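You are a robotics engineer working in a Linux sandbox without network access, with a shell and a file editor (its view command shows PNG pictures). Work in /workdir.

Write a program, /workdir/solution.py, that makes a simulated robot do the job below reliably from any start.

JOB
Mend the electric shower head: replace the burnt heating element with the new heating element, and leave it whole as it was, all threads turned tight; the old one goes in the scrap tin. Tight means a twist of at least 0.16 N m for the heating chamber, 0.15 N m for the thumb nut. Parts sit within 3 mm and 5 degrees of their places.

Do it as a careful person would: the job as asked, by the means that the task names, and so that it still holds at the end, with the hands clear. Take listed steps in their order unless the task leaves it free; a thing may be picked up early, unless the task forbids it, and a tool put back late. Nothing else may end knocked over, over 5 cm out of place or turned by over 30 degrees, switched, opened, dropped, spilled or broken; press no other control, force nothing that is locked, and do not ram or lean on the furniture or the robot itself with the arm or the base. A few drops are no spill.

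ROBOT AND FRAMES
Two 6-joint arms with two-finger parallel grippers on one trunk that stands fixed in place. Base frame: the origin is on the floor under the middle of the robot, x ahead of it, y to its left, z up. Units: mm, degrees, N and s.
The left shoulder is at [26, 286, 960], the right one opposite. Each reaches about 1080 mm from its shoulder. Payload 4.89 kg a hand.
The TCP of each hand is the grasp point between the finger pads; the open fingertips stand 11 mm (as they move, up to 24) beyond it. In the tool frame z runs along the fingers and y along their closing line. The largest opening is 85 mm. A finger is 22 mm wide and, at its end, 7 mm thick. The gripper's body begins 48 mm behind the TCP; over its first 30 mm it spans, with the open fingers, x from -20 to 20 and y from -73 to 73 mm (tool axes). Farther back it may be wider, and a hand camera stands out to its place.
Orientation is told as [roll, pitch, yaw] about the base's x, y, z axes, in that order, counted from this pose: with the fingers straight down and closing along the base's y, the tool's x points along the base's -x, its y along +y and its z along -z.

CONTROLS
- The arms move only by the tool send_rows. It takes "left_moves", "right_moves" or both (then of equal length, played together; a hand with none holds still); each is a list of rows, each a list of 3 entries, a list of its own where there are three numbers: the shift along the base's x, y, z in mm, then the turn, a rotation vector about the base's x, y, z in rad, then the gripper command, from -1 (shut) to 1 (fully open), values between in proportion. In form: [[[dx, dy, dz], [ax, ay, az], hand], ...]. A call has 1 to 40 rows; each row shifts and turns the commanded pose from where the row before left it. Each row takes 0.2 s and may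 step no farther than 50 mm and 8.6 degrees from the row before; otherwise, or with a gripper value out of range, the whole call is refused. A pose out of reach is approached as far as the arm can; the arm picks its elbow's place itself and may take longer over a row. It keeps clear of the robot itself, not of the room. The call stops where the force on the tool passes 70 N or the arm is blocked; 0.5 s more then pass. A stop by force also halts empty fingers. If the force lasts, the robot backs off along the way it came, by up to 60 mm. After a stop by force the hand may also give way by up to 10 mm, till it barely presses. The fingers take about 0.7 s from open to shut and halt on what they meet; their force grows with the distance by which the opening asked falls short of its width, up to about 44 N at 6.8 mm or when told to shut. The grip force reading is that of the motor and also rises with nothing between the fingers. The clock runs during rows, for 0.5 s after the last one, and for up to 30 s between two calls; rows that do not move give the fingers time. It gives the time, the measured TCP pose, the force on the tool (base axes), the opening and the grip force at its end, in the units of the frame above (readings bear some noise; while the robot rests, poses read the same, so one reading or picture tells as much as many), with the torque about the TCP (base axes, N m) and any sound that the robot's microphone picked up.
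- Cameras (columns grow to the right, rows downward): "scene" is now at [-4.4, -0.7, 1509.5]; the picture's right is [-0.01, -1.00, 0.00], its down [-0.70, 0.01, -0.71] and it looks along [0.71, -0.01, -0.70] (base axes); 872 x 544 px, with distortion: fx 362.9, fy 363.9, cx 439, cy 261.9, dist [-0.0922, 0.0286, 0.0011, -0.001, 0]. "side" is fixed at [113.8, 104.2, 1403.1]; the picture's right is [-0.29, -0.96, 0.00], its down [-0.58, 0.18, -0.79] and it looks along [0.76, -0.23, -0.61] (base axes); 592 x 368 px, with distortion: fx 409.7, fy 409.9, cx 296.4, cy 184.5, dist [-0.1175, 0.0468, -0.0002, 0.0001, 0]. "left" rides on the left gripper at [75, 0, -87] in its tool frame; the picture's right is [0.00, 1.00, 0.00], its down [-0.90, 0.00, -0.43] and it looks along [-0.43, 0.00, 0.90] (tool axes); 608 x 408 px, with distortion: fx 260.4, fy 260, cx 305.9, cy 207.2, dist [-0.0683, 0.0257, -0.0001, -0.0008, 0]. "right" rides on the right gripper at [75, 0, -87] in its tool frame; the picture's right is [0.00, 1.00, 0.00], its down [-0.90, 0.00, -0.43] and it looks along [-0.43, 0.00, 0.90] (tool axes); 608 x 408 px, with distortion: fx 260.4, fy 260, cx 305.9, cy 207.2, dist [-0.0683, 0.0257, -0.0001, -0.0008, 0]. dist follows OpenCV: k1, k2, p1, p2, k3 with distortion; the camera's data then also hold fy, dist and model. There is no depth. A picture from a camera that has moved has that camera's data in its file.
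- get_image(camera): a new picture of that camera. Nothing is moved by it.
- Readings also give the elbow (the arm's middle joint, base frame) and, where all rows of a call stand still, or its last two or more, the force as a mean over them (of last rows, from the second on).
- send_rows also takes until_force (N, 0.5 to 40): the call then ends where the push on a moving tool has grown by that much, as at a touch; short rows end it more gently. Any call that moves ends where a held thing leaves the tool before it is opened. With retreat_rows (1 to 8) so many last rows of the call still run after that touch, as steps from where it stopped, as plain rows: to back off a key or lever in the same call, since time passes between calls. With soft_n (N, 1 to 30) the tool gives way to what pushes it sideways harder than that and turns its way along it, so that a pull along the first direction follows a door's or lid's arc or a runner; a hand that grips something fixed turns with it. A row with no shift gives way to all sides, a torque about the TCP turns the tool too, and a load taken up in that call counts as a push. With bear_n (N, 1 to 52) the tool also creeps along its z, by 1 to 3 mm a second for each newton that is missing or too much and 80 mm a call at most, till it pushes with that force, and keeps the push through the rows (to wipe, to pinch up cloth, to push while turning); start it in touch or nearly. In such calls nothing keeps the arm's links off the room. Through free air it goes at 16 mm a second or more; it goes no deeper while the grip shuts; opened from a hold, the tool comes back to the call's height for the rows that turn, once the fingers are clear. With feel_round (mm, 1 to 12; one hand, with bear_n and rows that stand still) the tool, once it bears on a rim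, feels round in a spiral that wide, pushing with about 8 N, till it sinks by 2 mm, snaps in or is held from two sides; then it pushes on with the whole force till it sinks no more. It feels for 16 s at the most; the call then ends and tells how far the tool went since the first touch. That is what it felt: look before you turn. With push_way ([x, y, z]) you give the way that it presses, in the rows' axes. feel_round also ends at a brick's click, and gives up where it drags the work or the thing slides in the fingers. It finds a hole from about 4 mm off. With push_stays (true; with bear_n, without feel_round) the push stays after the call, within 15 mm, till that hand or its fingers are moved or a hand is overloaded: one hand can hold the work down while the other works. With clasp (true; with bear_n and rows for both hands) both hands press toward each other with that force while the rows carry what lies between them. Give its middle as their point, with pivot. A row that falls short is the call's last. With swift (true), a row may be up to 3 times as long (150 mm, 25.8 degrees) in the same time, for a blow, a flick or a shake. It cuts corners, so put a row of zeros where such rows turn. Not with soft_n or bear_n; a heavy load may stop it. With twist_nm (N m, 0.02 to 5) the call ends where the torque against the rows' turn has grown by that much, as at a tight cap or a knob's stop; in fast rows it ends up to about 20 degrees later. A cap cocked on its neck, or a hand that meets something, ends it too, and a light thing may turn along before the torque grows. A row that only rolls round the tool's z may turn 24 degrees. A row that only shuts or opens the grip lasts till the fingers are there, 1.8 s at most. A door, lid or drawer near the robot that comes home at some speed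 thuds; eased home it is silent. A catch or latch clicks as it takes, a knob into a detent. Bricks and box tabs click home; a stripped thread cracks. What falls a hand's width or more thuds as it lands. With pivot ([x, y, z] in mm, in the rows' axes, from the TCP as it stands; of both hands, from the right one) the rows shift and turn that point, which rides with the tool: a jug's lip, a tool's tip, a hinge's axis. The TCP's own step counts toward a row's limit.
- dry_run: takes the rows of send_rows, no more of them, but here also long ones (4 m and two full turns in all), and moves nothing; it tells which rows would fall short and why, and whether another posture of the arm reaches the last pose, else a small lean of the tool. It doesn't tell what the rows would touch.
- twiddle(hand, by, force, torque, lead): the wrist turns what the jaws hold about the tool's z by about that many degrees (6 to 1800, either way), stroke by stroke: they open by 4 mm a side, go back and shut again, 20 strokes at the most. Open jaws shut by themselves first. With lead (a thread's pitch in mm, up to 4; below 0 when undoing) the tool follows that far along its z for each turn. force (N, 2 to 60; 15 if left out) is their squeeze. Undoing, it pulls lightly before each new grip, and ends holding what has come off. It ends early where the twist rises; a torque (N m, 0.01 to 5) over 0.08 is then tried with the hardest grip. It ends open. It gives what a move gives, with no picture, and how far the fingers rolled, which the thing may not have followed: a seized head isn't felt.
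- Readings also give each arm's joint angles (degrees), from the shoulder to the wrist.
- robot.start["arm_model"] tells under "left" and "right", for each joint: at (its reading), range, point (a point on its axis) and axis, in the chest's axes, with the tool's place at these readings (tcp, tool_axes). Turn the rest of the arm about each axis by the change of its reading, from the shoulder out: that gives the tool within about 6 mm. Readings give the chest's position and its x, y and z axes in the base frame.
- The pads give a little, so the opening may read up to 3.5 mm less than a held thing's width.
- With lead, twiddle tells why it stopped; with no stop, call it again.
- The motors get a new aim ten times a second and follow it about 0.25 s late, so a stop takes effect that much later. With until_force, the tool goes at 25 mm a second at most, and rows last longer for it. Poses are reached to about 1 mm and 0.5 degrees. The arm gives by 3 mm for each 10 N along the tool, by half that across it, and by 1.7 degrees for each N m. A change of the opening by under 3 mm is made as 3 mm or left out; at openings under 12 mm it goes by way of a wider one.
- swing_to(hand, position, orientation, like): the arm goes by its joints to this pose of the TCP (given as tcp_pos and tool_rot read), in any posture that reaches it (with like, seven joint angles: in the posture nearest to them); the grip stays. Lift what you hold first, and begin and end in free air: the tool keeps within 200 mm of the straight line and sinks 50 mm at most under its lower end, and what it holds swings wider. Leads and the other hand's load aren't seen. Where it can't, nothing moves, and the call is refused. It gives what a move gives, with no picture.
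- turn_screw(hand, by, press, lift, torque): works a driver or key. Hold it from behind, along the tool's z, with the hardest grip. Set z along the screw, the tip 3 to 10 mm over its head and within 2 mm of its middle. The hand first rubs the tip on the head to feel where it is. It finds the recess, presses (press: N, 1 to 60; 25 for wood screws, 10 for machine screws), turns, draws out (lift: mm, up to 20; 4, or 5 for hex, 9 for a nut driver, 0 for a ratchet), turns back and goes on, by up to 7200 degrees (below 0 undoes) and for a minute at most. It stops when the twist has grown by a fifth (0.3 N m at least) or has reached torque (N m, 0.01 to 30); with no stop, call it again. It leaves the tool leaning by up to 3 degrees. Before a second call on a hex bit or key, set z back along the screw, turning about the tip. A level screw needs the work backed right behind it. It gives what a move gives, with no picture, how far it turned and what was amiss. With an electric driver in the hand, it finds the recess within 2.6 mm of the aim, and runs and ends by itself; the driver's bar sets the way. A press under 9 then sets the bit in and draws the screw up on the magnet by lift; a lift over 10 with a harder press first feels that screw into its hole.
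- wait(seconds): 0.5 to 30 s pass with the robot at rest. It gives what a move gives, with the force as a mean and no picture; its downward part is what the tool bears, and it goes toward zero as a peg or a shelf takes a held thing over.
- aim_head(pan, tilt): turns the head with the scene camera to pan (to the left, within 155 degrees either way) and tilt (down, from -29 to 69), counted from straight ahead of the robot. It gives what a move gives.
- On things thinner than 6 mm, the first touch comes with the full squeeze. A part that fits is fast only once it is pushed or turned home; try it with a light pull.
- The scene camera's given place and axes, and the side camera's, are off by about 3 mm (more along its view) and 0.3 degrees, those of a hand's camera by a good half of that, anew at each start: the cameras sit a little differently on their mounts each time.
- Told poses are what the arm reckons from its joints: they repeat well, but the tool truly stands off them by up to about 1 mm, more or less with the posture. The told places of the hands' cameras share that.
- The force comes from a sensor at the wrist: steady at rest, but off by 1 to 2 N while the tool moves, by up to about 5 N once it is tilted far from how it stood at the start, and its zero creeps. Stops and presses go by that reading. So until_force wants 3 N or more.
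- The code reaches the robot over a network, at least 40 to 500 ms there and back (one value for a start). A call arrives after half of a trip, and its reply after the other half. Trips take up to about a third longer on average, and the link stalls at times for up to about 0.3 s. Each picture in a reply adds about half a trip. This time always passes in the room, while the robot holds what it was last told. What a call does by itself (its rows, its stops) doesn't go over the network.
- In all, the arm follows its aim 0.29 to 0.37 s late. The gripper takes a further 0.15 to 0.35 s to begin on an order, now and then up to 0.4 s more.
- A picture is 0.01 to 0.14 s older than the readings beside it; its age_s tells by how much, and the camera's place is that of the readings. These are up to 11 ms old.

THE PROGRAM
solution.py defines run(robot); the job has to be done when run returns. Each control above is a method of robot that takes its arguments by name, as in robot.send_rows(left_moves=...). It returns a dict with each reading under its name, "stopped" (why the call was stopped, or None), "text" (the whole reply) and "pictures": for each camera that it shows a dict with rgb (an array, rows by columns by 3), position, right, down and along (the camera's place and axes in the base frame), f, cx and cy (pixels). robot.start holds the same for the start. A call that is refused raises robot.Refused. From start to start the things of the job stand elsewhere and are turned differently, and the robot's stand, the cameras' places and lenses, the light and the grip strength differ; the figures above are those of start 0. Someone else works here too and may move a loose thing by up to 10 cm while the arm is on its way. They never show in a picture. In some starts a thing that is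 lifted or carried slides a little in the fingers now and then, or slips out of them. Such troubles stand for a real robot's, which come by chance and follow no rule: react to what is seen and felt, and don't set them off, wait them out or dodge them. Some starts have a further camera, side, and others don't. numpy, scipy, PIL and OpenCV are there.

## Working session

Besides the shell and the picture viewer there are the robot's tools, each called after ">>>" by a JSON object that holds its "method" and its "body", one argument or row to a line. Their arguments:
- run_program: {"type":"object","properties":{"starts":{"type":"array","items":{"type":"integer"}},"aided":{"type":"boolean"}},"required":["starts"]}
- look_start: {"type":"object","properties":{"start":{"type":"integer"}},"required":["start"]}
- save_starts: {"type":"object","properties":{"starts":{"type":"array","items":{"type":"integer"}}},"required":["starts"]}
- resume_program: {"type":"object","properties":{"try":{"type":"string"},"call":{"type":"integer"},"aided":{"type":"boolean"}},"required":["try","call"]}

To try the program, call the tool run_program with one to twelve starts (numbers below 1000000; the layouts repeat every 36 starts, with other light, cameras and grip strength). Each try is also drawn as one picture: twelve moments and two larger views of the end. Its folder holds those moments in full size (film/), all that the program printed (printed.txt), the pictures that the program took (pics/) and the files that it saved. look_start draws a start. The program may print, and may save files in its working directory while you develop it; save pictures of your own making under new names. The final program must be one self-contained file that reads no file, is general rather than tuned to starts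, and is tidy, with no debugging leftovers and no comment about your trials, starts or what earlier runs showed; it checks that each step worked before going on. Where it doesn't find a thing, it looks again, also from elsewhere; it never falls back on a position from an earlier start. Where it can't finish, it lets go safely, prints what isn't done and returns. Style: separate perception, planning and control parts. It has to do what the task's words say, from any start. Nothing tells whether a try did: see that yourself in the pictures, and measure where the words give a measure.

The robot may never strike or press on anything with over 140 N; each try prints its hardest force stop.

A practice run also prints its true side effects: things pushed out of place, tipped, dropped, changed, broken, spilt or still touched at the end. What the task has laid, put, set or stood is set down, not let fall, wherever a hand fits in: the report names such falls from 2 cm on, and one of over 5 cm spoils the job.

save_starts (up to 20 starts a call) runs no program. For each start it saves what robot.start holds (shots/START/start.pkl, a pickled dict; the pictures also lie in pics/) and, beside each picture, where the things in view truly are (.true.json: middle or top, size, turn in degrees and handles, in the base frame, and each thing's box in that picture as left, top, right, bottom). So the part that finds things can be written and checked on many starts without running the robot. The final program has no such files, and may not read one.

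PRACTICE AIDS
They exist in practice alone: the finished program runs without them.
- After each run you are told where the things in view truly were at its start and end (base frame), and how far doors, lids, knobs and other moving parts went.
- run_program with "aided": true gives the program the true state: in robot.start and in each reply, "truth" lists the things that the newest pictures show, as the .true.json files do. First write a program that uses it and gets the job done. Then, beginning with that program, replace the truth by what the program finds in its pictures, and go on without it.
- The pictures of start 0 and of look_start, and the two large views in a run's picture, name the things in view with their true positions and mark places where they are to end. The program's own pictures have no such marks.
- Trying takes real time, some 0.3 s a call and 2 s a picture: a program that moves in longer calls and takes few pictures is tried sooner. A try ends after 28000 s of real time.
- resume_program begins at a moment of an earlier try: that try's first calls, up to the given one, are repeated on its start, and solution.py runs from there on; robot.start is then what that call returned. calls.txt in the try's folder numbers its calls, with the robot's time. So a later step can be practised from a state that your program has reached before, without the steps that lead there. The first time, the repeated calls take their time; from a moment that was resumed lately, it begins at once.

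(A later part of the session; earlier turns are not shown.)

```bash
cd /workdir && cat src/30_see.py src/33_shape.py
```

```text
# ======================================================================================
# Perception
# ======================================================================================

FAINT_EDGE = 0.014      # change of colour for each pixel that grain and noise stay under


def ramp(values, low, high):
    """0 at low and 1 at high, whichever of them is the larger."""
    return np.clip((values - low) / (high - low), 0.0, 1.0)


class View:
    """One picture with its camera, its colours and the pixels that the robot itself hides."""

    def __init__(self, picture, arms, hand=None):
        """arms maps each hand to (pose, opening, ball centres, ball radii); hand is the one it rides on."""
        self.rgb = np.asarray(picture["rgb"], np.float32) / 255
        self.focal = np.array([picture["f"], picture.get("fy", picture["f"])])
        self.middle = np.array([picture["cx"], picture["cy"]])
        self.dist = np.array(picture.get("dist", np.zeros(5)), float)
        self.told_position = np.array(picture["position"], float)
        self.told_axes = np.array([picture["right"], picture["down"], picture["along"]], float).T
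        self.position, self.axes = self.told_position, self.told_axes
        self.arms, self.hand = arms, hand
        self.tool = arms[hand][0] if hand else None
        self.in_the_way = ()
        self._maps = {}

    def correct(self, mount):
        """Apply the error of the camera's mount: a shift and a rotation vector in the tool's axes."""
        self.position = self.told_position + self.tool.axes @ mount[:3]
        self.axes = Rotation.from_rotvec(self.tool.axes @ mount[3:]).as_matrix() @ self.told_axes
        return self

    def _masked_anew(self, **changes):
        view = copy(self)
        vars(view).update(changes, _maps={name: image for name, image in self._maps.items() if name != "clear"})
        return view

    def close_up(self):
        """The view of what the hand holds, which the other arm does not hide."""
        return self._masked_anew(arms={self.hand: self.arms[self.hand]})

    def past(self, grasp):
        """The view of what lies beyond a held part."""
        pose = grasp.pose(self.tool)
        return self._masked_anew(in_the_way=[pose.point(np.concatenate([ring(radius + 1, low), ring(radius + 1, high)]))
                                             for radius, low, high in grasp.part.steps])

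    def between(self, posts):
        """The view of what is not behind some upright cylinders (x, y, radius, top)."""
        return self._masked_anew(in_the_way=[np.concatenate([ring(radius + 2, TABLE_Z), ring(radius + 2, top)]) + (x, y, 0)
                                             for x, y, radius, top in posts])

    def pixel_size(self, point):
        return float(np.linalg.norm(point - self.position) / self.focal[0])

    def in_picture(self, point, margin):
        """Whether a point is in the field of view, or within some mm of it."""
        return bool(np.all(np.abs(self.project(point) - self.middle) < self.middle + margin / self.pixel_size(point)))

    def project(self, points):
        """Pixels of points; those far outside the field of view come out far outside the picture."""
        local = (np.asarray(points, float) - self.position) @ self.axes
        depth = np.maximum(local[..., 2], 1e-3)
        x, y = local[..., 0] / depth, local[..., 1] / depth
        r2 = np.minimum(x * x + y * y, 3.0)
        k1, k2, p1, p2, k3 = self.dist
        gain = 1 + r2 * (k1 + r2 * (k2 + r2 * k3))
        x, y = np.clip(x, -9, 9), np.clip(y, -9, 9)
        bent = np.stack([x * gain + 2 * p1 * x * y + p2 * (r2 + 2 * x * x),
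                         y * gain + p1 * (r2 + 2 * y * y) + 2 * p2 * x * y], -1)
        return bent * self.focal + self.middle

    def rays(self, pixels):
        matrix = np.array([[self.focal[0], 0, self.middle[0]], [0, self.focal[1], self.middle[1]], [0, 0, 1]])
        flat = cv2.undistortPointsIter(np.asarray(pixels, float).reshape(-1, 1, 2), matrix, self.dist,
                                       None, None, (3, 30, 1e-7)).reshape(-1, 2)
        return np.column_stack([flat, np.ones(len(flat))]) @ self.axes.T

    def on_level(self, pixels, z):
        """Where the rays of these pixels meet the level z."""
        rays = self.rays(pixels)
        return self.position + rays * ((z - self.position[2]) / rays[:, 2:])

    @staticmethod
    def read(image, pixels):
        """Values of an image between its pixels; zero outside it."""
        shape = pixels.shape[:-1]
        flat = pixels.reshape(-1, 2).astype(np.float32)
        flat = np.concatenate([flat, np.zeros((1024 - len(flat) % 1024, 2), np.float32)]).reshape(-1, 1024, 2)
        values = cv2.remap(image, flat, None, cv2.INTER_LINEAR, borderMode=cv2.BORDER_CONSTANT)
        return values.reshape((-1,) + image.shape[2:])[:int(np.prod(shape))].reshape(shape + image.shape[2:])

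    def map(self, name):
        """An image that tells for each pixel how far it is 'clear' of the robot or of some colour, or its 'slant'."""
        if name not in self._maps:
            self._maps.update({"clear": self._clear, "slant": self._slant}.get(name, self._colours)())
        return self._maps[name]

    def _slant(self):
        """The way in which the colour changes, as a vector of twice the angle that is short where it is faint."""
        smooth = cv2.GaussianBlur(np.sqrt(self.rgb + 0.02), (0, 0), 0.7)
        dx, dy = (cv2.Sobel(smooth, -1, *order, scale=1 / 8) for order in ((1, 0), (0, 1)))
        xx, yy, xy = (cv2.GaussianBlur((a * b).sum(2), (0, 0), 0.8) for a, b in ((dx, dx), (dy, dy), (dx, dy)))
        return dict(slant=np.dstack([xx - yy, 2 * xy]) / (xx + yy + FAINT_EDGE ** 2)[..., None])

    def edges_near(self, pixels, normals, reach):
        """Along each normal, the offset of the sharpest change of colour within reach, and how plain it is."""
        offsets = np.arange(-reach - 1.0, reach + 1.01, 0.25)
        across = pixels[:, None] + normals[:, None] * offsets[:, None]
        along = normals[:, None, ::-1] * (1, -1)
        colours = np.mean([self.read(self.rgb, across + along * side) for side in (-1.0, 0.0, 1.0)], 0)
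        change = np.linalg.norm(ndimage.gaussian_filter1d(colours, 2.2, axis=1, order=1, mode="nearest"), axis=2) * 4
        peaks = (change[:, 1:-1] > change[:, :-2]) & (change[:, 1:-1] >= change[:, 2:]) & (np.abs(offsets[1:-1]) <= reach)
        best = np.argmax(peaks * change[:, 1:-1] * np.exp(-(offsets[1:-1] / reach) ** 2), 1)
        rows = np.arange(len(best))
        before, top, after = (change[rows, best + step] for step in range(3))
        between = 0.125 * (after - before) / np.maximum(2 * top - before - after, 1e-9)
        plain = peaks[rows, best] * ramp(top, FAINT_EDGE, 4 * FAINT_EDGE) * (self.read(self.map("clear"), pixels) > 0.99)
        return offsets[best + 1] + np.clip(between, -0.25, 0.25), plain

    def _colours(self):
        hue, sat, val = cv2.split(cv2.cvtColor(cv2.GaussianBlur(self.rgb, (0, 0), 0.7), cv2.COLOR_RGB2HSV))
        hue = wrap(hue - 90) + 90

        def hues(low, high, soft):
            return ramp(hue, low - soft, low) * ramp(hue, high + soft, high)

        # Cameras differ in their colour cast, so wood is told by the tint that most of the tan pixels have.
        # Where it is overexposed, it turns pale and yellow.
        tan = hues(24.5, 46, 3) * ramp(sat, 0.18, 0.27) * ramp(sat, 0.74, 0.64) * self.map("clear") > 0.5
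        wood_hue, wood_sat = (np.median(hue[tan]), np.median(sat[tan])) if tan.mean() > 0.05 else (31.0, 0.45)
        tint = sat / wood_sat / (1 - 0.5 * ramp(val, 0.94, 1.0))
        maps = dict(
            wood=hues(min(wood_hue - 6, 26), 61, 3) * ramp(tint, 0.58, 0.72) * ramp(sat, 0.76, 0.66) * ramp(val, 0.15, 0.28),
            floor=hues(13, 22, 3) * ramp(sat, 0.55, 0.68),
            red=hues(-12, 10, 5) * ramp(sat, 0.30, 0.48) * ramp(val, 0.06, 0.14))
        return {name: image.astype(np.float32) for name, image in maps.items()}

    def _clear(self):
        clear = np.ones(self.rgb.shape[:2], np.uint8)
        solids = list(self.in_the_way)
        for hand, (pose, opening, centres, radii) in self.arms.items():
            if hand == self.hand:
                solids += [pose.point(corners) for corners in gripper_solids(opening)]
            else:
                solids += [self._outline(centre, radius + 3) for centre, radius in zip(centres, radii)]
        for points in solids:
            points = points[(points - self.position) @ self.axes[:, 2] > 5]
            if len(points) > 2:
                cv2.fillConvexPoly(clear, cv2.convexHull(np.round(self.project(points)).astype(np.int32)), 0)
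        return dict(clear=cv2.erode(clear, np.ones((5, 5)), borderValue=0).astype(np.float32))

    def _outline(self, centre, radius):
        sight = centre - self.position
        across = np.linalg.svd(sight[None])[2][1:]
        return centre + ring(radius * 1.08, 0, 12)[:, :2] @ across


def gripper_solids(opening):
    """Corners (tool frame) of convex pieces that cover the gripper as its own camera sees it."""
    half, tip = opening / 2, finger_reach(opening)

    def plate(outline, x=11.0):
        return np.array([(x, y, z) for y, z in outline], float)

    pad = [(y, z) for y in (half, half + 7.5) for z in (tip - 3, tip - 38)]
    heel = [(half + 6, tip - 11), (half + 11.5, tip - 13), (half + 15, tip - 45), (half, tip - 45)]
    links = [(half - 1, tip - 42), (half + 32, tip - 44), (half + 34, tip - 52), (max(63, half + 34), -62), (min(half - 2, 16), -62)]
    fingers = [np.concatenate([plate(pad), plate(pad, -9.0)]), plate(heel), plate(links)]
    return [plate(product((-30, 30), (-52, -66)))] + [piece * (1, side, 1) for piece in fingers for side in (1, -1)]


@dataclass(frozen=True, eq=False)
class Turned:
    """A round piece. Its profile of (radius, height) goes up the outside and inward over the top."""
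    profile: tuple
    place: Pose = Pose(np.zeros(3), np.eye(3))

    def lifted(self, height):
        return Turned(self.profile, self.place.raised(height))

    def strokes(self, eye):
        """Short pieces (n by 2 by 3) of the rims and outlines that show from there."""
        profile, eye = np.array(self.profile, float), self.place.local(eye)
        runs = np.diff(profile, axis=0)
        normals = runs[:, ::-1] * (1, -1) / np.linalg.norm(runs, axis=1, keepdims=True)
        toward, far, strokes = np.arctan2(eye[1], eye[0]), np.hypot(*eye[:2]), []

        def spot(radius, z, angle):
            return np.stack(np.broadcast_arrays(radius * np.cos(toward + angle), radius * np.sin(toward + angle), z), -1)

        for (radius, z), below, above in zip(profile[1:], normals, normals[1:]):
            angles = np.linspace(0, 2 * np.pi, int(14 + 1.6 * radius), endpoint=False)
            lower, upper = (n[0] * (far * np.cos(angles) - radius) + n[1] * (eye[2] - z) > 0 for n in (below, above))
            convex = below[0] * above[1] > below[1] * above[0]
            shown = convex & ((lower != upper) | (lower & upper & (below @ above < 0.6)))
            strokes.append(spot(radius, z, angles[shown, None] + (-0.02, 0.02)))
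        for start, run, normal in zip(profile, runs, normals):
            cosine = (start[0] - normal[1] * (eye[2] - start[1]) / max(normal[0], 1e-6)) / max(far, 1e-6)
            count = int(np.linalg.norm(run) / 4)
            if normal[0] > 0.3 and abs(cosine) < 1 and count:
                points = start + run * ((np.arange(count)[:, None, None] + [[0.45], [0.55]]) / count)
                strokes += [spot(points[..., 0], points[..., 1], side * np.arccos(cosine)) for side in (-1, 1)]
        return self.place.point(np.concatenate(strokes))

    def hides(self, points, eye):
        """Which of some points lie behind this piece."""
        points, eye = self.place.local(points), self.place.local(eye)
        hidden = np.zeros(len(points), bool)
        for start, end in zip(self.profile, self.profile[1:]):
            for radius, z in np.linspace(start, end, 2 + int((end[1] - start[1]) / 5)) if end[1] > start[1] else ():
                share = (z - points[:, 2]) / (eye[2] - points[:, 2])
                crossing = points[:, :2] + share[:, None] * (eye[:2] - points[:, :2])
                hidden |= (share > 1e-3) & (share < 1) & (np.linalg.norm(crossing, axis=1) < radius - 0.4)
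        return hidden


@dataclass(frozen=True, eq=False)
class Oblong:
    """A level rectangular edge without its corners. With a depth, the lower edges of its near sides show too."""
    length: float
    width: float
    z: float
    corner: float = 1.5
    depth: float = 0.0

    def strokes(self, eye):
        strokes = []
        for axis, side in product((0, 1), (-1, 1)):
            aside, half = np.roll((self.length / 2, self.width / 2), axis)
            heights = [self.z] + [self.z - self.depth] * bool(self.depth and side * eye[axis] > aside + 0.1 * eye[2])
            for z, along in product(heights, np.linspace(self.corner - half, half - self.corner, int(3 + half / 3))):
                strokes.append([(*np.roll((side * aside, along + step), axis), z) for step in (-0.2, 0.2)])
        return np.array(strokes)

    def hides(self, points, eye):
        return np.zeros(len(points), bool)


@dataclass(frozen=True, eq=False)
class Shape:
    """How a thing looks: its pieces, the hindmost first, and pieces in front of them whose edges do not count."""
    pieces: tuple
    screens: tuple = ()
    period: float = 0.0     # the turn after which it looks the same again, unless it is round

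    def strokes(self, view, pose):
        """Short pieces of the edges that a view shows of the thing in a pose, in the thing's own frame."""
        eye, strokes = pose.local(view.position), np.zeros((0, 2, 3))
        for piece in self.pieces + self.screens:
            if piece not in self.screens:
                strokes = np.concatenate([strokes, piece.strokes(eye)])
            strokes = strokes[~piece.hides(strokes.mean(1), eye)]
        return strokes


def drum(radius, low, high, hole=0.0):
    return Turned(((0, low), (radius, low), (radius, high), (hole, high)) + (((hole, high - 3),) if hole else ()))


def on_its_side(part):
    """Of the shiny nut, the borders between its uppermost facets show more plainly than its outline."""
    wall = [(radius - 0.2, z) for radius, low, high in part.steps for z in (low, high)]
    facets = [Oblong(part.height, width, 2 * part.radius - sag, 2.0) for width, sag in ((4, 0.2), (9, 0.8), (14, 2.1)) if part is NUT]
    return Shape((Turned(((0, 0), *wall, (0, part.height)), part.resting(LYING)), *facets), period=180 if part in RINGS else 360)


PIPE = Turned(((PIPE_RADIUS, PIPE_START), (PIPE_RADIUS, PIPE_END), (0, PIPE_END)), Pose(UP * PIPE_HEIGHT, turn(LEFTWARD, 90)))
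BODY_WALL = ((0, 0), (44, 0), (49.7, 12), (50.3, 26), (50.3, BODY_HEIGHT))
FACE_WALL = ((48.8, 18), (47.1, 35.6), (0, 35.6))
FACE_HUB = drum(14.3, 36, 47.8, 4.7)
ELEMENT = (drum(12.1, 9, 41), drum(12.15, 41, 53))
SHAPES = {
    NUT: Shape((drum(13.05, 0, 14, 4.5),)),
    SEAL: Shape((drum(11.4, 0, 8, 4.8),)),
    FACE: Shape((Turned(((0, 0), (50.2, 0)) + FACE_WALL), FACE_HUB)),
    SIEVE: Shape((drum(32, 0, 2.6), drum(11, 2.6, 14, 4.8))),
    CHAMBER: Shape((drum(23.9, 0, 58), drum(3.8, 58, 103.5))),
    OLD: Shape(ELEMENT), NEW: Shape(ELEMENT)}
SEATED_SHAPES = {**SHAPES, FACE: Shape((Turned(FACE_WALL), FACE_HUB))}
LYING_SHAPES = {part: on_its_side(part) for part in (*RINGS, CHAMBER, OLD, NEW)}
SPARE = Shape(tuple(piece.lifted(ELEMENT_IN_BLOCK) for piece in ELEMENT))
BLOCK = Shape((Oblong(BLOCK_SIDE, BLOCK_SIDE, BLOCK_BASE), Oblong(BLOCK_STEP, BLOCK_STEP, BLOCK_TOP)) + SPARE.pieces, period=90)
SLOT = Shape((Oblong(15.5, 9.3, BLOCK_TOP),), period=180)
TIN = Shape((Oblong(TIN_LENGTH - 1, TIN_WIDTH - 1, TIN_RIM, corner=12, depth=TIN_RIM - 1),), period=180)


def part_shape(part, tilt):
    return (LYING_SHAPES if tilt == LYING else SHAPES)[part]


def head_shape(fitted):
    """The shower head, without its pipe, with some of its parts on it."""
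    def on_seat(part, count=None):
        return tuple(piece.lifted(part.seat) for piece in SHAPES[part].pieces[:count] if part in fitted)

    if FACE in fitted:
        wall = BODY_WALL + tuple((radius, z + FACE.seat) for radius, z in FACE_WALL)
        pieces = (Turned(wall), FACE_HUB.lifted(FACE.seat)) + on_seat(SEAL) + on_seat(NUT)
    else:
        pieces = (Turned(BODY_WALL + ((46.8, BODY_HEIGHT), (46.8, BODY_HEIGHT - 5))),)
        if CHAMBER in fitted:
            pieces += on_seat(CHAMBER, 1) + on_seat(SIEVE)
        else:
            pieces += (drum(19.5, RING_TOP - 12, RING_TOP, 15.5),) + on_seat(OLD) + on_seat(NEW)
    if CHAMBER in fitted and NUT not in fitted:
        pieces += (drum(3.8, max([SIEVE.seat] + [part.seat + part.height for part in fitted if part is not CHAMBER]), STUD_TOP - 0.5),)
    return Shape(pieces)
```

```bash
cd /workdir && cat src/35_find.py src/38_table.py
```

```text
TILE = 60.0         # side of the squares in which the table is searched
LIKE = 0.48         # least share of a shape's edges that a picture of the thing bears out


def normals_of(ends):
    """Unit normals of strokes that are given by the pixels of their ends."""
    normals = (ends[:, 1] - ends[:, 0])[:, ::-1] * (1, -1)
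    return normals / np.maximum(np.linalg.norm(normals, axis=1, keepdims=True), 1e-9)


def edge_scores(view, shape, pose, shifts=np.zeros((1, 3)), most=1000, in_sight=0.35):
    """For each shift of a pose, the share of the shape's edges that a view bears out."""
    strokes = pose.point(shape.strokes(view, pose))
    strokes = strokes[::1 + len(strokes) // most]
    x, y = normals_of(view.project(strokes)).T
    pixels = view.project(strokes.mean(1) + shifts[:, None])
    clear = view.read(view.map("clear"), pixels)
    agreement = np.sum(view.read(view.map("slant"), pixels) * np.stack([x * x - y * y, 2 * x * y], 1), -1)
    return (clear * agreement).sum(1) / np.maximum(clear.sum(1), max(in_sight * len(strokes), 18))


def fit_edges(views, shape, place, guess, spread, reaches=(2.5, 1.5)):
    """The values, near a guess, for which the shape's edges lie best on those seen; place(values, view) is its pose."""
    values = guess = np.array(guess, float)
    for reach in reaches:
        seen = []
        for view in views:
            pose = place(values, view)
            strokes = shape.strokes(view, pose)
            ends = view.project(pose.point(strokes))
            normals = normals_of(ends)
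            offsets, plain = view.edges_near(ends.mean(1), normals, reach)
            seen.append((view, strokes.mean(1), ends.mean(1) + normals * offsets[:, None], normals * plain[:, None]))

        def misfit(trial):
            misses = [np.sum((view.project(place(trial, view).point(points)) - pixels) * normals, 1)
                      for view, points, pixels, normals in seen]
            misses = np.concatenate(misses) / 0.4
            return np.concatenate([misses / (1 + misses ** 2) ** 0.4, (trial - guess) / spread])

        values = least_squares(misfit, values, x_scale=spread, xtol=1e-6, ftol=1e-5).x
    return values


def fit_spot(view, shape, spot, spread=(4.0, 4.0, 4.0)):
    def trial(values):
        return replace(spot, xy=values[:2], yaw=values[2])

    return trial(fit_edges([view], shape, lambda values, _: trial(values).pose, [*spot.xy, spot.yaw], spread))


def level(places):
    return np.insert(np.reshape(places, (-1, 2)), 2, 0, axis=1)


def match(view, shape, guess, in_sight=0.35):
    """The shape's best fit to a view within a few pixels of a guess, however it is turned, as (score, spot)."""
    pixel = view.pixel_size(guess.point(0, 0, 30))
    shifts = level(grid((0, 0), 6 + 2 * pixel, 6 + 2 * pixel, 1.3 * pixel))
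    yaws = guess.yaw + np.arange(-shape.period / 2, shape.period / 2 or 1, 2.5 * pixel + 1)
    scores = np.array([edge_scores(view, shape, replace(guess, yaw=yaw).pose, shifts, 300, in_sight) for yaw in yaws])
    best_yaw, best_shift = np.unravel_index(np.argmax(scores), scores.shape)
    spot = fit_spot(view, shape, replace(guess, xy=guess.xy + shifts[best_shift, :2], yaw=yaws[best_yaw]))
    return edge_scores(view, shape, spot.pose, in_sight=in_sight)[0], spot


def red_patch_scores(view, places):
    """For each place, how far a view shows a red patch of the tin's size there."""
    def share(*rings):
        points = np.concatenate([ring(radius, TABLE_Z + z, 12) for radius, z in rings])
        return view.read(view.map("red"), view.project(level(places)[:, None] + points)).mean(1)

    return share((20, TIN_RIM), (40, TIN_RIM), (54, TIN_RIM)) - share((85, 10))


def likely_places(view, shape, tiles, count=4):
    """The places in some square tiles of the table, none close to another, where a view is most like a shape."""
    sought = SPARE if shape is BLOCK else shape
    yaws = range(0, 180, 15) if sought.period else [0]
    places, scores, found = [np.zeros((0, 2))], [np.zeros(0)], []
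    for middle in tiles:
        if view.in_picture(at(middle, TABLE_Z), TILE):
            step = 4.0 if shape is TIN else 1.6 * view.pixel_size(at(middle, TABLE_Z + 30))
            shifts = level(grid((0, 0), TILE / 2, TILE / 2, step))
            places.append(middle + shifts[:, :2])
            scores.append(red_patch_scores(view, places[-1]) if shape is TIN else
                          np.max([edge_scores(view, sought, Spot(middle, yaw).pose, shifts, 90, 0.6) for yaw in yaws], 0))
    places, scores = np.concatenate(places), np.concatenate(scores)
    while len(found) < count and scores.max(initial=0) > 0.1:
        found.append(places[np.argmax(scores)])
        scores[np.linalg.norm(places - found[-1], axis=1) < 15] = 0
    return found


def find_near(view, shape, guess):
    """Where a thing is, if that is within a few mm of a guess, else None."""
    score, spot = match(view, shape, guess)
    return spot if score > LIKE else None


def find_within(views, shape, tiles, others=()):
    """Where a thing is in some tiles of the table, but not at other things' places; None if it is not seen."""
    found = []
    for view in views:
        matches = [match(view, shape, Spot(xy), 0.6) for xy in likely_places(view, shape, tiles)
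                   if all(distance(xy, other) > 25 for other in others)]
        found += [(score, spot, view) for score, spot in matches if score > LIKE - 0.04]

    def support(spot):
        return sum(max([score - 0.35 for score, each, seen_in in found if seen_in is view and distance(each.xy, spot.xy) < 50],
                       default=0) for view in views)

    def worth(entry):
        score, spot, view = entry
        return support(spot) + score - 0.05 * view.pixel_size(spot.point(0, 0, 0))

    return max(found, key=worth)[1] if found else None


def stands_out(view, shape, pose):
    """By how much there is more bare wood round a shape than within it."""
    outline = view.project(pose.point(shape.strokes(view, pose).mean(1)))
    middle, hull = outline.mean(0), cv2.convexHull(outline.astype(np.float32))[:, 0]
    inner, outer = (middle + scale * (pixels - middle) for scale, pixels in ((0.6, outline), (1.4, hull)))
    clear = view.read(view.map("clear"), outer)
    return clear @ view.read(view.map("wood"), outer) / (clear.sum() + 1) - view.read(view.map("wood"), inner).mean()


def find_part(view, part, tiles):
    """Where a part stands or lies in some tiles of the table; None if it is not plainly seen."""
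    found = []
    for tilt in [STANDING] * part.stands + [LYING] * (part in LYING_SHAPES):
        shape = part_shape(part, tilt)
        for score, spot in (match(view, shape, Spot(xy), 0.6) for xy in likely_places(view, shape, tiles)):
            if score > LIKE and stands_out(view, shape, spot.pose) > 0.5:
                found.append((score, replace(spot, tilt=tilt)))
    return max(found, key=lambda pair: pair[0])[1] if found else None


def find_on_face(view, part, head):
    """Where a small part stands on the fitted spray face, turned toward its hub; None if it is not seen there."""
    shifts = grid((0, 0), 44, 44, 1.0).reshape(-1, 2)
    shifts = shifts[np.abs(np.linalg.norm(shifts, axis=1) - 34) < 11]
    best = shifts[np.argmax(edge_scores(view, SHAPES[part], Spot(head.xy, base=FACE_TOP).pose, level(shifts), 90, 0.6))]
    return find_near(view, SHAPES[part], Spot(head.xy + best, bearing(best), base=FACE_TOP))


def with_pipe(fitted):
    return Shape((PIPE,) + head_shape(fitted).pieces)


def find_pipe(view, head, fitted):
    """The head's place with the way its pipe points, or None if the pipe is not seen."""
    shape = Shape((PIPE,), screens=head_shape(fitted).pieces[:1])
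    yaws = np.arange(-180.0, 180.0, 1.5)
    scores = [edge_scores(view, shape, Spot(head.xy, yaw).pose, in_sight=0.6)[0] for yaw in yaws]
    return fit_spot(view, with_pipe(fitted), Spot(head.xy, yaws[np.argmax(scores)])) if max(scores) > LIKE else None


def find_head(view, tiles, fitted):
    """Where the head is in some tiles of the table, if it is seen there with its pipe."""
    spot = find_within([view], head_shape(fitted), tiles)
    return spot and find_pipe(view, spot, fitted)


def calibrate(views, head, fitted):
    """From views of the head from all round: its place, and the error of the hand camera's mount."""
    def place(values, view):
        view.correct(values[3:])
        return Spot(values[:2], values[2]).pose

    values = fit_edges(views, with_pipe(fitted), place, [*head.xy, head.yaw] + [0.0] * 6,
                       np.array([5, 5, 5, 1.6, 1.6, 2.5, 0.003, 0.003, 0.003]), reaches=(4.0, 2.5, 1.5, 1.5))
    return Spot(values[:2], values[2]), values[3:]


def find_shift(view, shape, pose, lowest, highest):
    """How a shape is shifted from a pose, or None if it is not seen there.

    One picture hardly tells a shift up or down from one away from the camera, and only the first is likely."""
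    rises = np.arange(lowest, highest + 0.1, 0.5)
    scores = edge_scores(view, shape, pose, rises[:, None] * UP) - 0.004 * np.abs(rises)
    shift = fit_edges([view], shape, lambda shift, _: pose.shifted(shift), UP * rises[np.argmax(scores)], np.array([0.2, 0.2, 2.5]))
    return shift if shift[2] > lowest - 1 and edge_scores(view, shape, pose.shifted(shift))[0] > 0.75 * LIKE else None


def find_held(view, grasp):
    """How a part sits in the fingers now, given how it sat before, or None if it is not seen there."""
    shift = find_shift(view.close_up(), SHAPES[grasp.part], grasp.pose(view.tool), -12.0, 12.0)
    return None if shift is None else replace(grasp, foot=grasp.foot + shift @ view.tool.axes)


def find_seated(view, head, part):
    """How far over its seat in the head a part is, or None if it is not seen there."""
    shift = find_shift(view, SEATED_SHAPES[part], head.pose.raised(part.seat), -3.0, 14.0)
    return None if shift is None else float(shift[2])


def lies_in_tin(view, tin):
    """Whether something that is not red covers as much of the tin's floor as a heating element does."""
    cells = grid((0, 0), TIN_LENGTH / 2 - 6, TIN_WIDTH / 2 - 6, 1.0)
    low, high = (view.project(tin.pose.point(np.insert(cells, 2, z, axis=2))) for z in (15.0, TIN_RIM))
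    behind_wall = cv2.convexHull(high.reshape(-1, 2).astype(np.float32))
    inside = np.zeros(view.rgb.shape[:2], np.float32)
    cv2.fillConvexPoly(inside, np.round(behind_wall).astype(np.int32), 1.0)
    covered = view.read(inside * view.map("clear") * (1 - view.map("red")), low) > 0.6
    return bool(ndimage.binary_opening(covered, iterations=3).sum() > OLD.width * OLD.height / 2)

EDGE_BLUR = 40.0    # how far the table's edge may be from where it is made out


def depth_behind_front(cells):
    """How far each cell of a patch lies behind the longest of its sides that face the robot."""
    hull = cv2.approxPolyDP(cv2.convexHull(cells.astype(np.float32)), 20.0, True)[:, 0]
    sides = np.roll(hull, -1, 0) - hull
    inward = sides[:, ::-1] * (-1, 1) / np.linalg.norm(sides, axis=1, keepdims=True)
    front = np.argmax(np.linalg.norm(sides, axis=1) * (np.sum(inward * hull, 1) > 0))
    return np.maximum((cells - hull[front]) @ inward[front], 0)


def stretches(share, least):
    """The cells where some share is over a limit, but for specks and thin strips, as labelled stretches."""
    return ndimage.label(ndimage.binary_opening(ndimage.uniform_filter(share, 3) > least, iterations=2))[0]


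class TableMap:
    """Where the table is bare, and where something tall stands on it."""
    STEP = 5.0
    CELLS = grid((725, -175), 525, 975, STEP)

    def __init__(self):
        self.seen, self.wood, self.floor = np.zeros((3, *self.CELLS.shape[:2]))
        self.bare = self.hull = self.top = self.room = None
        self.clutter = np.zeros((0, 4))

    def add(self, views):
        """Take in what some views show. The table's top is the hull of the largest stretch of wood, less the floor."""
        for view in views:
            pixels = view.project(np.dstack([self.CELLS, np.full(self.wood.shape, TABLE_Z)]))
            seen = view.read(view.map("clear"), pixels)
            self.seen += seen
            self.wood += view.read(view.map("wood"), pixels) * seen
            self.floor += view.read(view.map("floor"), pixels) * seen
        wood, floor = stretches(self.wood / (self.seen + 0.3), 0.42), stretches(self.floor / (self.seen + 0.3), 0.3)
        if not wood.any():
            raise Failure("the table is not in sight")
        self.bare = wood == 1 + np.argmax(np.bincount(wood.ravel())[1:])
        corners = cv2.convexHull(np.argwhere(self.bare)[:, ::-1].astype(np.int32))
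        self.hull = cv2.fillConvexPoly(np.zeros(self.bare.shape, np.uint8), corners, 1) > 0
        self.top = self.bare | self.hull & ~np.isin(floor, floor[~self.hull & (floor > 0)])

    def depth_in(self, region):
        return ndimage.distance_transform_edt(region) * self.STEP

    def sort_out(self, known):
        """Note as clutter (x, y, radius, top) what covers the table, but for known (xy, radius) things."""
        covered = self.top & ~self.bare & (self.wood + self.floor <= 0.6 * self.seen)     # wood in deep shadow looks like floor
        for xy, radius in known:
            covered &= np.linalg.norm(self.CELLS - xy, axis=2) > radius
        covered = ndimage.binary_opening(covered, iterations=2)
        self.room = self.depth_in(self.top & ~covered)
        inland = covered & (self.depth_in(self.top) > EDGE_BLUR)
        labels, count = ndimage.label(covered & (self.depth_in(~inland) < EDGE_BLUR))
        posts = [np.zeros((0, 4))]
        for label in range(1, count + 1):
            patch = labels == label
            cells = self.CELLS[::3, ::3][patch[::3, ::3]]
            heights = np.full(len(cells), CLUTTER_HEIGHT)
            if patch.sum() * self.STEP ** 2 > LEAFLET_AREA:
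                heights = np.minimum(heights + LEAFLET_SLOPE * depth_behind_front(cells), LEAFLET_HEIGHT)
            posts.append(np.column_stack([cells, np.full(len(cells), 12.0), TABLE_Z + heights]))
        self.clutter = np.concatenate(posts)

    def room_at(self, places):
        """Distance from each place to the table's edge or to clutter."""
        index = (np.reshape(places, (-1, 2)) - self.CELLS[0, 0]) / self.STEP
        return ndimage.map_coordinates(self.room, index.T, order=1)

    def tiles(self, side=TILE):
        """The middles of square tiles that cover the table, but for its very edge."""
        every = slice(None, None, int(side / self.STEP))
        return self.CELLS[every, every][ndimage.binary_erosion(self.hull, iterations=6)[every, every]]
```

```bash
cd /workdir && cat src/40_kin.py src/45_plan.py
```

```text
# ======================================================================================
# Planning
# ======================================================================================

HEADROOM = 16.0     # kept between a hand, or what it holds, and a thing that it passes over
AMPLE = 50.0        # a gap so wide that a wider one is no better
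CARRY_HEIGHT = STUD_TOP + HEADROOM + 4      # at which a held part's foot passes over all things
LIFTS = (0.0, 20.0, 45.0, 85.0, CARRY_HEIGHT)       # at which a part's way up from the table is checked
AT_EASE = np.array([4, 4, 14, 4, 4, 3])     # left of each joint's range in a pose that is aimed for
IN_PASSING = AT_EASE / 2
LINK_RADIUS = 46.0      # of the forearm and the wrist


class Kinematics:
    """Closed-form model of one arm, in its elbow-up posture, and the balls that fill its shape."""

    def __init__(self, start, hand):
        model = start["arm_model"][hand]
        points = np.array(model["point"], float)
        axes = np.array(model["axis"], float)
        self.side = 1.0 if hand == "right" else -1.0
        self.shoulder = points[0] + np.array(start["chest position"])
        across = axes[1]
        flat = points - np.outer(points @ across, across)
        tool_z = axes[6] * self.side
        self.upper = np.linalg.norm(flat[3] - flat[1])
        self.fore = np.linalg.norm(flat[4] - flat[3])
        self.wrist = abs((points[6] - points[5]) @ axes[5])
        self.flange = (np.array(model["tcp"]) - points[5]) @ tool_z
        self.offset = (points[5] - points[0]) @ across
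        self.limits = np.array(model["range"], float)[[0, 1, 3, 4, 5, 6]]
        self.limits[4] = (18, 162)      # beyond these, two axes of the wrist come into line

    def solve(self, positions, axes):
        """Joint angles (n by 6) and the arm's joints in space for n poses; NaN where out of reach."""
        positions, axes = np.reshape(positions, (-1, 3)), np.reshape(axes, (-1, 3, 3))
        tool_x, tool_z = axes[:, :, 0], axes[:, :, 2]
        centre = positions - self.flange * tool_z
        rel = centre - self.shoulder
        with np.errstate(invalid="ignore", divide="ignore"):
            swing = np.arctan2(rel[:, 1], rel[:, 0]) - np.arcsin(self.offset / np.hypot(rel[:, 0], rel[:, 1]))
            out = np.stack([np.cos(swing), np.sin(swing), 0 * swing], 1)
            across = np.cross(UP, out)
            link = np.cross(tool_z, across)
            link /= np.linalg.norm(link, axis=1, keepdims=True)
            knee = centre - self.wrist * link
            far, high = np.sum((knee - self.shoulder) * out, 1), knee[:, 2] - self.shoulder[2]
            bend = np.arccos((far ** 2 + high ** 2 - self.upper ** 2 - self.fore ** 2) / (2 * self.upper * self.fore))
            lift = np.arctan2(far, high) - np.arctan2(self.fore * np.sin(bend), self.upper + self.fore * np.cos(bend))
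            nod = lift + bend - np.arctan2(-link[:, 2], np.sum(link * out, 1))
            lean = np.arccos(self.side * np.sum(tool_z * across, 1))
        roll = self.side * np.arctan2(np.sum(np.cross(-link, tool_x) * tool_z, 1), -np.sum(link * tool_x, 1))
        angles = np.degrees(np.stack([self.side * swing, lift, bend, nod, lean, roll], 1))
        elbow = self.shoulder + self.upper * (np.sin(lift)[:, None] * out + np.cos(lift)[:, None] * UP)
        return angles, dict(across=across * self.side, elbow=elbow, knee=knee, link=link, centre=centre)

    def reaches(self, positions, axes, spare=AT_EASE):
        """Whether each pose is reached with every joint so far short of its end."""
        angles, _ = self.solve(positions, axes)
        with np.errstate(invalid="ignore"):
            return np.all((angles > self.limits[:, 0] + spare) & (angles < self.limits[:, 1] - spare), 1)

    def drawn_in(self, pose):
        """A pose shifted level toward the shoulder till it is reached; unchanged if that does not help."""
        shifts = np.outer(np.arange(0, 300, 4), at(heading(bearing(self.shoulder - pose.position)), 0))
        return pose.shifted(shifts[np.argmax(self.reaches(pose.position + shifts, [pose.axes] * len(shifts)))])

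    def wrist_angle(self, pose):
        """The last joint's angle, counted as a turn about the tool's z."""
        return float(self.solve(pose.position, pose.axes)[0][0, 5] * self.side)

    def glide(self, start, goal, step):
        """Poses at even steps from one pose to another, rolling the way round that the last joint allows."""
        normal = np.cross(start.axes[:, 2], goal.axes[:, 2])
        angle = np.arctan2(np.linalg.norm(normal), start.axes[:, 2] @ goal.axes[:, 2])
        swing = normal / max(np.linalg.norm(normal), 1e-9) * angle
        roll = bearing((start.axes.T @ Rotation.from_rotvec(-swing).as_matrix() @ goal.axes)[:, 0])
        roll += 360 * np.round(np.nan_to_num(self.wrist_angle(goal) - self.wrist_angle(start) - roll) / 360)
        shift = goal.position - start.position
        count = int(np.ceil(max(np.linalg.norm(shift) / step, np.hypot(np.degrees(angle), roll) / 8.3, 1)))
        return [Pose(start.position + shift * share,
                     Rotation.from_rotvec(swing * share).as_matrix() @ start.axes @ turn(UP, roll * share))
                for share in np.arange(1, count + 1) / count]

    def balls(self, positions, axes, opening, grasp=None):
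        """Centres (n by m by 3) and radii (m) of balls that cover the arm, its hand and what it holds."""
        positions, axes = np.reshape(positions, (-1, 3)), np.reshape(axes, (-1, 3, 3))
        _, j = self.solve(positions, axes)
        tool_z, across = axes[:, :, 2], j["across"]
        links = [(self.shoulder + 138 * across, j["elbow"] + 138 * across, 62, 8),
                 (j["elbow"] + 150 * across, j["elbow"] - 20 * across, 84, 4),
                 (j["elbow"] + 7 * across, j["knee"] - 127 * across, LINK_RADIUS, 10),
                 (j["knee"] - 145 * across, j["knee"], LINK_RADIUS, 5),
                 (j["knee"] - 25 * j["link"], j["centre"], LINK_RADIUS, 4),
                 (j["centre"] - 25 * tool_z, j["centre"] + 95 * tool_z, LINK_RADIUS, 4)]
        centres = [a + (b - a) * t for a, b, _, n in links for t in np.linspace(0, 1, n)]
        radii = [r for _, _, r, n in links for _ in range(n)]
        hand = np.concatenate([hand_balls(opening), grasp.balls()]) if grasp else hand_balls(opening)
        in_space = positions[:, None] + np.einsum("nij,mj->nmi", axes, hand[:, :3])
        return np.concatenate([np.stack(centres, 1), in_space], 1), np.concatenate([radii, hand[:, 3]])


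def hand_balls(opening):
    """Balls (x, y, z, radius in the tool's frame) that cover the gripper and its camera."""
    half, tip = opening / 2, finger_reach(opening)
    balls = [(0, 0, -118, 42), (0, 0, -92, 40), (0, 0, -72, 28), (52, 0, -112, 20), (78, 0, -96, 24),
             (-42, -10, -118, 20), (-42, 10, -118, 20), (-42, -10, -98, 20), (-42, 10, -98, 20)]
    for side in (-1, 1):
        balls += [(x, side * (half + 4), tip - z, 7) for x in (-6, 6) for z in (6, 18, 30)]
        balls += [(x, side * (half + 12), tip - 48, 14) for x in (-7, 7)]
        balls += [(0, side * (half * 0.5 + 36), -42, 17), (0, side * (half * 0.25 + 44), -68, 19)]
    return np.array(balls, float)



def gaps_to_posts(centres, radii, posts):
    """For each pose, the least gap between its balls and some upright cylinders, or AMPLE if it is wider."""
    gaps, spans = np.full(len(centres), AMPLE), radii[:, None] + AMPLE
    lows, highs = centres.min(0, initial=np.inf) - spans, centres.max(0, initial=-np.inf) + spans
    for ball, radius, low, high in zip(centres.swapaxes(0, 1), radii, lows, highs):
        near = posts[np.all((posts[:, :2] + posts[:, 2:3] > low[:2]) & (posts[:, :2] - posts[:, 2:3] < high[:2]), 1) & (posts[:, 3] > low[2])]
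        if len(near):
            aside, above = cdist(ball[:, :2], near[:, :2]) - near[:, 2], ball[:, 2:] - near[:, 3]
            gap = np.where((aside > 0) & (above > 0), np.sqrt(aside ** 2 + above ** 2), np.maximum(aside, above))
            gaps = np.minimum(gaps, gap.min(1) - radius)
    return gaps


def gaps_to_balls(centres, radii, other_centres, other_radii):
    gaps = cdist(centres.reshape(-1, 3), other_centres.reshape(-1, 3)).reshape(*centres.shape[:2], -1)
    return (gaps - radii[:, None] - other_radii).min((1, 2))


def unpacked(poses):
    return np.array([pose.position for pose in poses]), np.array([pose.axes for pose in poses])


def way_up(grasp, pose, yaw):
    """The tool's poses, with some yaw, as it lifts a part from a pose."""
    return [grasp.around(pose.raised(lift), yaw) for lift in LIFTS]


def stand_off(hold, share=1.0):
    """A pose on the left hand's line of approach to the pipe. At its far end, the hand is higher than the head."""
    return hold.advanced(-90 * share).raised(60 * share)


class Planner:
    """Chooses poses and ways that an arm reaches, and that keep it clear of the things and of the other arm."""
    ARM_GAP = 8.0       # wanted between the two arms on top of what is wanted between an arm and a thing

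    def __init__(self, layout, arms):
        self.layout, self.left, self.right = layout, arms["left"], arms["right"]
        self.tried_places = []

    def outward(self, xy):
        """The way from the right shoulder to a place."""
        return bearing(xy - self.right.model.shoulder[:2])

    def in_reach(self, xy, height):
        """Whether the upright right hand gets so high over a place."""
        return bool(self.right.model.reaches(at(xy, TABLE_Z + height), tool_axes(self.outward(xy)))[0])

    def within_reach(self, xy, height):
        """The nearest place to another over which the upright right hand gets so high."""
        return self.right.model.drawn_in(Pose.upright(xy, TABLE_Z + height, self.outward(xy))).position[:2]

    def gaps(self, arm, poses, opening, grasp=None, but=(), spare=AT_EASE):
        """The room round the arm, and round what it holds, in each pose; far below zero if out of reach."""
        positions, axes = unpacked(poses)
        gaps = np.full(len(poses), -999.0)
        good = arm.model.reaches(positions, axes, spare)
        if good.any():
            centres, radii = arm.model.balls(positions[good], axes[good], opening, grasp)
            other = self.left if arm is self.right else self.right
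            gaps[good] = np.min([gaps_to_posts(centres, radii, self.layout.obstacles(but)),
                                 gaps_to_balls(centres, radii, *other.balls()) - self.ARM_GAP,
                                 (centres[..., 2] - radii)[:, radii >= LINK_RADIUS].min(1) - TABLE_Z], 0)
        return gaps

    def ways(self, arm, goal, grasp):
        """Ways to a pose, as their corners, the lowest first. A long way leads over all that can be shifted."""
        start = arm.pose
        if distance(start.position, goal.position) < 25:
            yield [goal]
        over_all = TABLE_Z + self.layout.tallest + HEADROOM + (grasp.foot[2] if grasp else finger_reach(0))
        for z in np.arange(over_all, TABLE_Z + 380, 20.0):
            up, over = start.at_least(z), goal.at_least(z)
            for between in ([], [Pose(up.position, goal.axes)], [Pose(over.position, start.axes)]):
                yield [arm.model.drawn_in(corner) for corner in (up, *between, over)] + [goal]

    def route(self, arm, goal, grasp=None, wanted=14.0):
        """Corners of a way through free air to a pose, or None."""
        start = arm.pose
        at_start, at_goal = self.gaps(arm, [start, goal], arm.opening, grasp, spare=IN_PASSING)
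        for least in (wanted, wanted / 3) if at_goal > 0 else ():
            for corners in self.ways(arm, goal, grasp):
                poses = [pose for a, b in zip([start] + corners, corners) for pose in arm.model.glide(a, b, 12.0)]
                from_ends = cdist([pose.position for pose in poses], [start.position, goal.position])
                needed = np.minimum((0.1 * from_ends + (max(at_start, -30), at_goal)).min(1) - 1, least)
                if np.all(self.gaps(arm, poses, arm.opening, grasp, spare=IN_PASSING) >= needed):
                    return corners
        return None

    def best_yaw(self, poses_at, opening, grasp=None, but=(), yaws=None, prefer=None):
        """The right hand's yaw whose poses, as poses_at(yaw) gives them, leave room, near a preferred one; and that room."""
        prefer = self.right.pose.yaw if prefer is None else prefer
        yaws = prefer + np.arange(-180.0, 180.0, 15.0) if yaws is None else np.asarray(yaws, float)
        poses = [pose for yaw in yaws for pose in poses_at(yaw)]
        gaps = self.gaps(self.right, poses, opening, grasp, but).reshape(len(yaws), -1).min(1)
        best = np.argmax(np.minimum(gaps, 16.0) - np.abs(wrap(yaws - prefer)) / 45.0)
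        return float(yaws[best]), float(gaps[best])

    def way_to_take(self, part, spot, prefer):
        """The grasp and the yaw to take a part with, and the room that they leave. Upright fingers are preferred."""
        pose = self.layout.pose_of(part)
        if spot.tilt == LYING:
            leans = (RING_LEAN, 90.0, -90.0, 60.0, 120.0, -120.0) if part in RINGS else (60.0, -60.0, 78.0, -78.0)
            options = [(lean, [pose.yaw + 180 * (lean < 0)]) for lean in leans]
        elif spot.tilt == UPSIDE_DOWN:
            options = [(-150.0, None)]
        elif spot.base:
            options = [(0.0, [spot.yaw, spot.yaw + 180])]
        else:
            options = [(lean, None) for lean in (0.0, 15.0, 25.0, 35.0)]
        found = []
        for lean, yaws in options:
            grasp = Grasp.planned(part, lean)
            yaw, room = self.best_yaw(partial(way_up, grasp, pose), self.right.opening, but=(part,), yaws=yaws, prefer=prefer)
            found.append((min(room, 16.0) - 14.0 * bool(lean) - 10.0 * grasp.lays, grasp, yaw, room))
        return max(found, key=lambda entry: entry[0])[1:]

    def can_lift(self, part, spot):
        """Whether the left arm is out of a part's way up from a spot."""
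        centres, radii = self.left.balls()
        return gaps_to_posts(centres[None], radii, np.array([[*spot.xy, part.radius, TABLE_Z + CARRY_HEIGHT + part.height]]))[0] > 10

    def turned_back(self, xy):
        """The yaw from which the upright right hand has most room to turn clockwise over a place."""
        pose = Pose.upright(xy, TABLE_Z + STUD_TOP, self.outward(xy))
        return pose.yaw + self.right.model.wrist_angle(pose) + WRIST_RANGE

    def lookout(self, xy, side, grasp):
        """A pose from which the right hand's camera sees a place from above and from some side, or None."""
        yaw = self.outward(xy) + side
        poses = [Pose.upright(xy - back * heading(yaw), TABLE_Z + height, yaw)
                 for back in (30, 90, 150, 210) for height in (220, 280)]
        gaps = self.gaps(self.right, poses, self.right.opening, grasp)
        return next((pose for pose, gap in zip(poses, gaps) if gap > 20), None)

    def waiting_pose(self, grasp):
        """A pose of the right hand over the head."""
        xy, z = self.layout.head.xy, TABLE_Z + CARRY_HEIGHT + (grasp.foot[2] if grasp else finger_reach(0))
        yaw, _ = self.best_yaw(lambda yaw: [Pose.upright(xy, z, yaw)], self.right.opening, grasp)
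        return Pose.upright(xy, z, yaw)

    def work_poses(self):
        """Poses of the right hand that span its work at the head."""
        grasp = Grasp.planned(CHAMBER)
        return [grasp.over(self.layout.head.xy, CHAMBER.seat + lift, yaw) for lift in (0, 50, 100) for yaw in range(0, 360, 20)]

    def hold_poses(self, right_poses):
        """Poses in which the left hand takes the pipe and leaves room for some poses of the right hand, the best first."""
        head, model = self.layout.head, self.left.model
        pipe, across, grip = at(heading(head.yaw), 0), at(heading(head.yaw + 90), 0), head.point(PIPE_GRIP, 0, PIPE_HEIGHT)
        options = list(product(range(-12, 66, 4), range(-48, 49, 8), (0, 180)))
        poses = [Pose.upright(grip, grip[2] + 13.0, head.yaw + flip).turned(across, lean, grip).turned(pipe, roll, grip)
                 for lean, roll, flip in options]
        ways = [stand_off(pose, share) for share in (0, 0.15, 0.3, 0.5, 1) for pose in poses]
        good = np.flatnonzero(model.reaches(*unpacked(ways), AT_EASE * (1, 1, 1, 1, 1, 4)).reshape(5, -1).all(0))
        balls, radii = model.balls(*unpacked(ways), PIPE_OPENING)
        balls, posts = balls.reshape(5, len(poses), -1, 3)[:, good], self.layout.obstacles(but=("pipe",))
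        right_balls, right_radii = self.right.model.balls(*unpacked(right_poses), CHAMBER.width + 16)
        to_things = np.min([gaps_to_posts(stage, radii, posts) for stage in balls], 0)
        to_table = (balls[..., 2] - radii).min((0, 2)) - TABLE_Z
        found = []
        for index in np.flatnonzero((to_things > 4) & (to_table > 1)):
            to_right = gaps_to_balls(balls[::2, index], radii, right_balls, np.tile(right_radii, len(right_poses))).min()
            lean, roll, _ = options[good[index]]
            if to_right > 8:
                room = min(to_things[index], 18) + min(to_table[index], 8) + min(to_right, 26)
                found.append((room - abs(roll) / 5 - abs(lean - 50) / 10, poses[good[index]]))
        return [pose for _, pose in sorted(found, key=lambda pair: -pair[0])]

    def can_work(self):
        """Whether both hands can do their share where the head is."""
        return self.in_reach(self.layout.head.xy, CARRY_HEIGHT + FACE.hang) and bool(self.hold_poses(self.work_poses()))

    def work_spot(self, hold):
        """The nearest spot at which both hands can work on the head, and to which the left one can slide it from a hold."""
        layout, there = self.layout, copy(self)
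        others, changes = layout.obstacles(but=("head",)), product(grid((0, 0), 90, 90, 15).reshape(-1, 2), (0, -12, 12, -24, 24))
        for shift, turn_by in sorted(changes, key=lambda change: np.linalg.norm(change[0]) + 1.5 * abs(change[1])):
            spot = Spot(layout.head.xy + shift, layout.head.yaw + turn_by)
            there.layout, end = replace(layout, head=spot), layout.head.carries(hold, spot)
            outline = spot.pose.point([(0, 0, 0), (-60, 0, 0), (PIPE_GRIP, 0, 0)])
            if (gaps_to_posts(outline[None], np.array([BODY_RADIUS, 16, 24]), others)[0] > 8 and layout.table.room_at(spot.xy)[0] > 60
                    and there.gaps(self.left, [stand_off(end, share) for share in (0, 0.3, 1)], PIPE_OPENING, but=("pipe",)).min() > 3
                    and there.can_work()):
                return spot
        raise Failure("there is no place at which both hands reach the shower head")

    def can_leave(self, rest):
        """Whether the right arm is out of the left one's way from the pipe to its rest."""
        left, away = self.left, stand_off(self.left.aim)
        way = left.model.glide(left.aim, away, 20.0) + left.model.glide(away, rest, 40.0)
        centres, radii = left.model.balls(*unpacked(way), PIPE_OPENING)
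        return np.nanmin(gaps_to_balls(centres, radii, *self.right.balls())) > 20

    def way_to_pipe(self, right_poses):
        """The best pose to hold the pipe in, and the left hand's way to its stand-off."""
        for pose in self.hold_poses(right_poses):
            corners = self.route(self.left, stand_off(pose), wanted=35.0)
            if corners:
                return pose, corners
        raise Failure("the left hand cannot reach the shower head's pipe")

    def resting_place(self, grasp):
        """A free place near the head, not tried before and off the way to its pipe, with the yaw to set a part down in."""
        part, head = grasp.part, self.layout.head
        places = grid(head.xy, 324, 324, 12).reshape(-1, 2)
        kept_free = [(*xy, 10) for xy in self.tried_places + [head.point(along, 0, 0)[:2] for along in (120, 150, 180)]]
        posts = np.concatenate([self.layout.obstacles()[:, :3], kept_free])
        room = np.minimum((cdist(places, posts[:, :2]) - posts[:, 2]).min(1), self.layout.table.room_at(places) - 15)
        reach = np.linalg.norm(places - self.right.model.shoulder[:2], axis=1)
        cost = np.linalg.norm(places - head.xy, axis=1) + np.maximum(reach - 820, 0)

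        def poses_at(xy, yaw):
            pose = part.pose_on(grasp.spot(xy, yaw))
            again = way_up(Grasp.planned(part, RING_LEAN), pose, pose.yaw + 180) if grasp.lays else []
            return way_up(grasp, pose, yaw) + again

        for margin, wanted in ((42, 15), (30, 10), (18, 6)):
            free = np.flatnonzero(room > part.radius + margin)
            for xy in places[free[np.argsort(cost[free])]][:250]:
                if self.in_reach(xy, CARRY_HEIGHT + part.hang + 1):
                    yaw, gap = self.best_yaw(partial(poses_at, xy), part.width + 26, grasp)
                    if gap > wanted:
                        self.tried_places.append(xy)
                        return xy, yaw
        raise Failure(f"there is no free place for the {part.name}")

    def tin_pose(self, grasp):
        """A pose that lays the held element, leaning far over, on the tin's floor."""
        tin, found = self.layout.tin, []
        for lean, way, flip in product(range(20, 56, 5), range(-90, 91, 15), (0, 180)):
            outward = self.outward(tin.xy) + way
            foot = at(tin.xy + 18 * heading(outward), TABLE_Z + TIN_FLOOR + 6)
            pose = grasp.around(Pose(foot, turn(UP, outward) @ turn(LEFTWARD, -lean)), outward + flip)
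            gap = self.gaps(self.right, [pose, pose.raised(35), pose.raised(70)], grasp.part.width + 14, grasp).min()
            found.append((min(gap, 14.0) * 2 - abs(lean - 40) / 2 - abs(way) / 15 - flip / 90, gap, pose))
        _, gap, pose = max(found, key=lambda entry: entry[0])
        if gap < 1:
            raise Blocked("the scrap tin is out of reach")
        return pose
```

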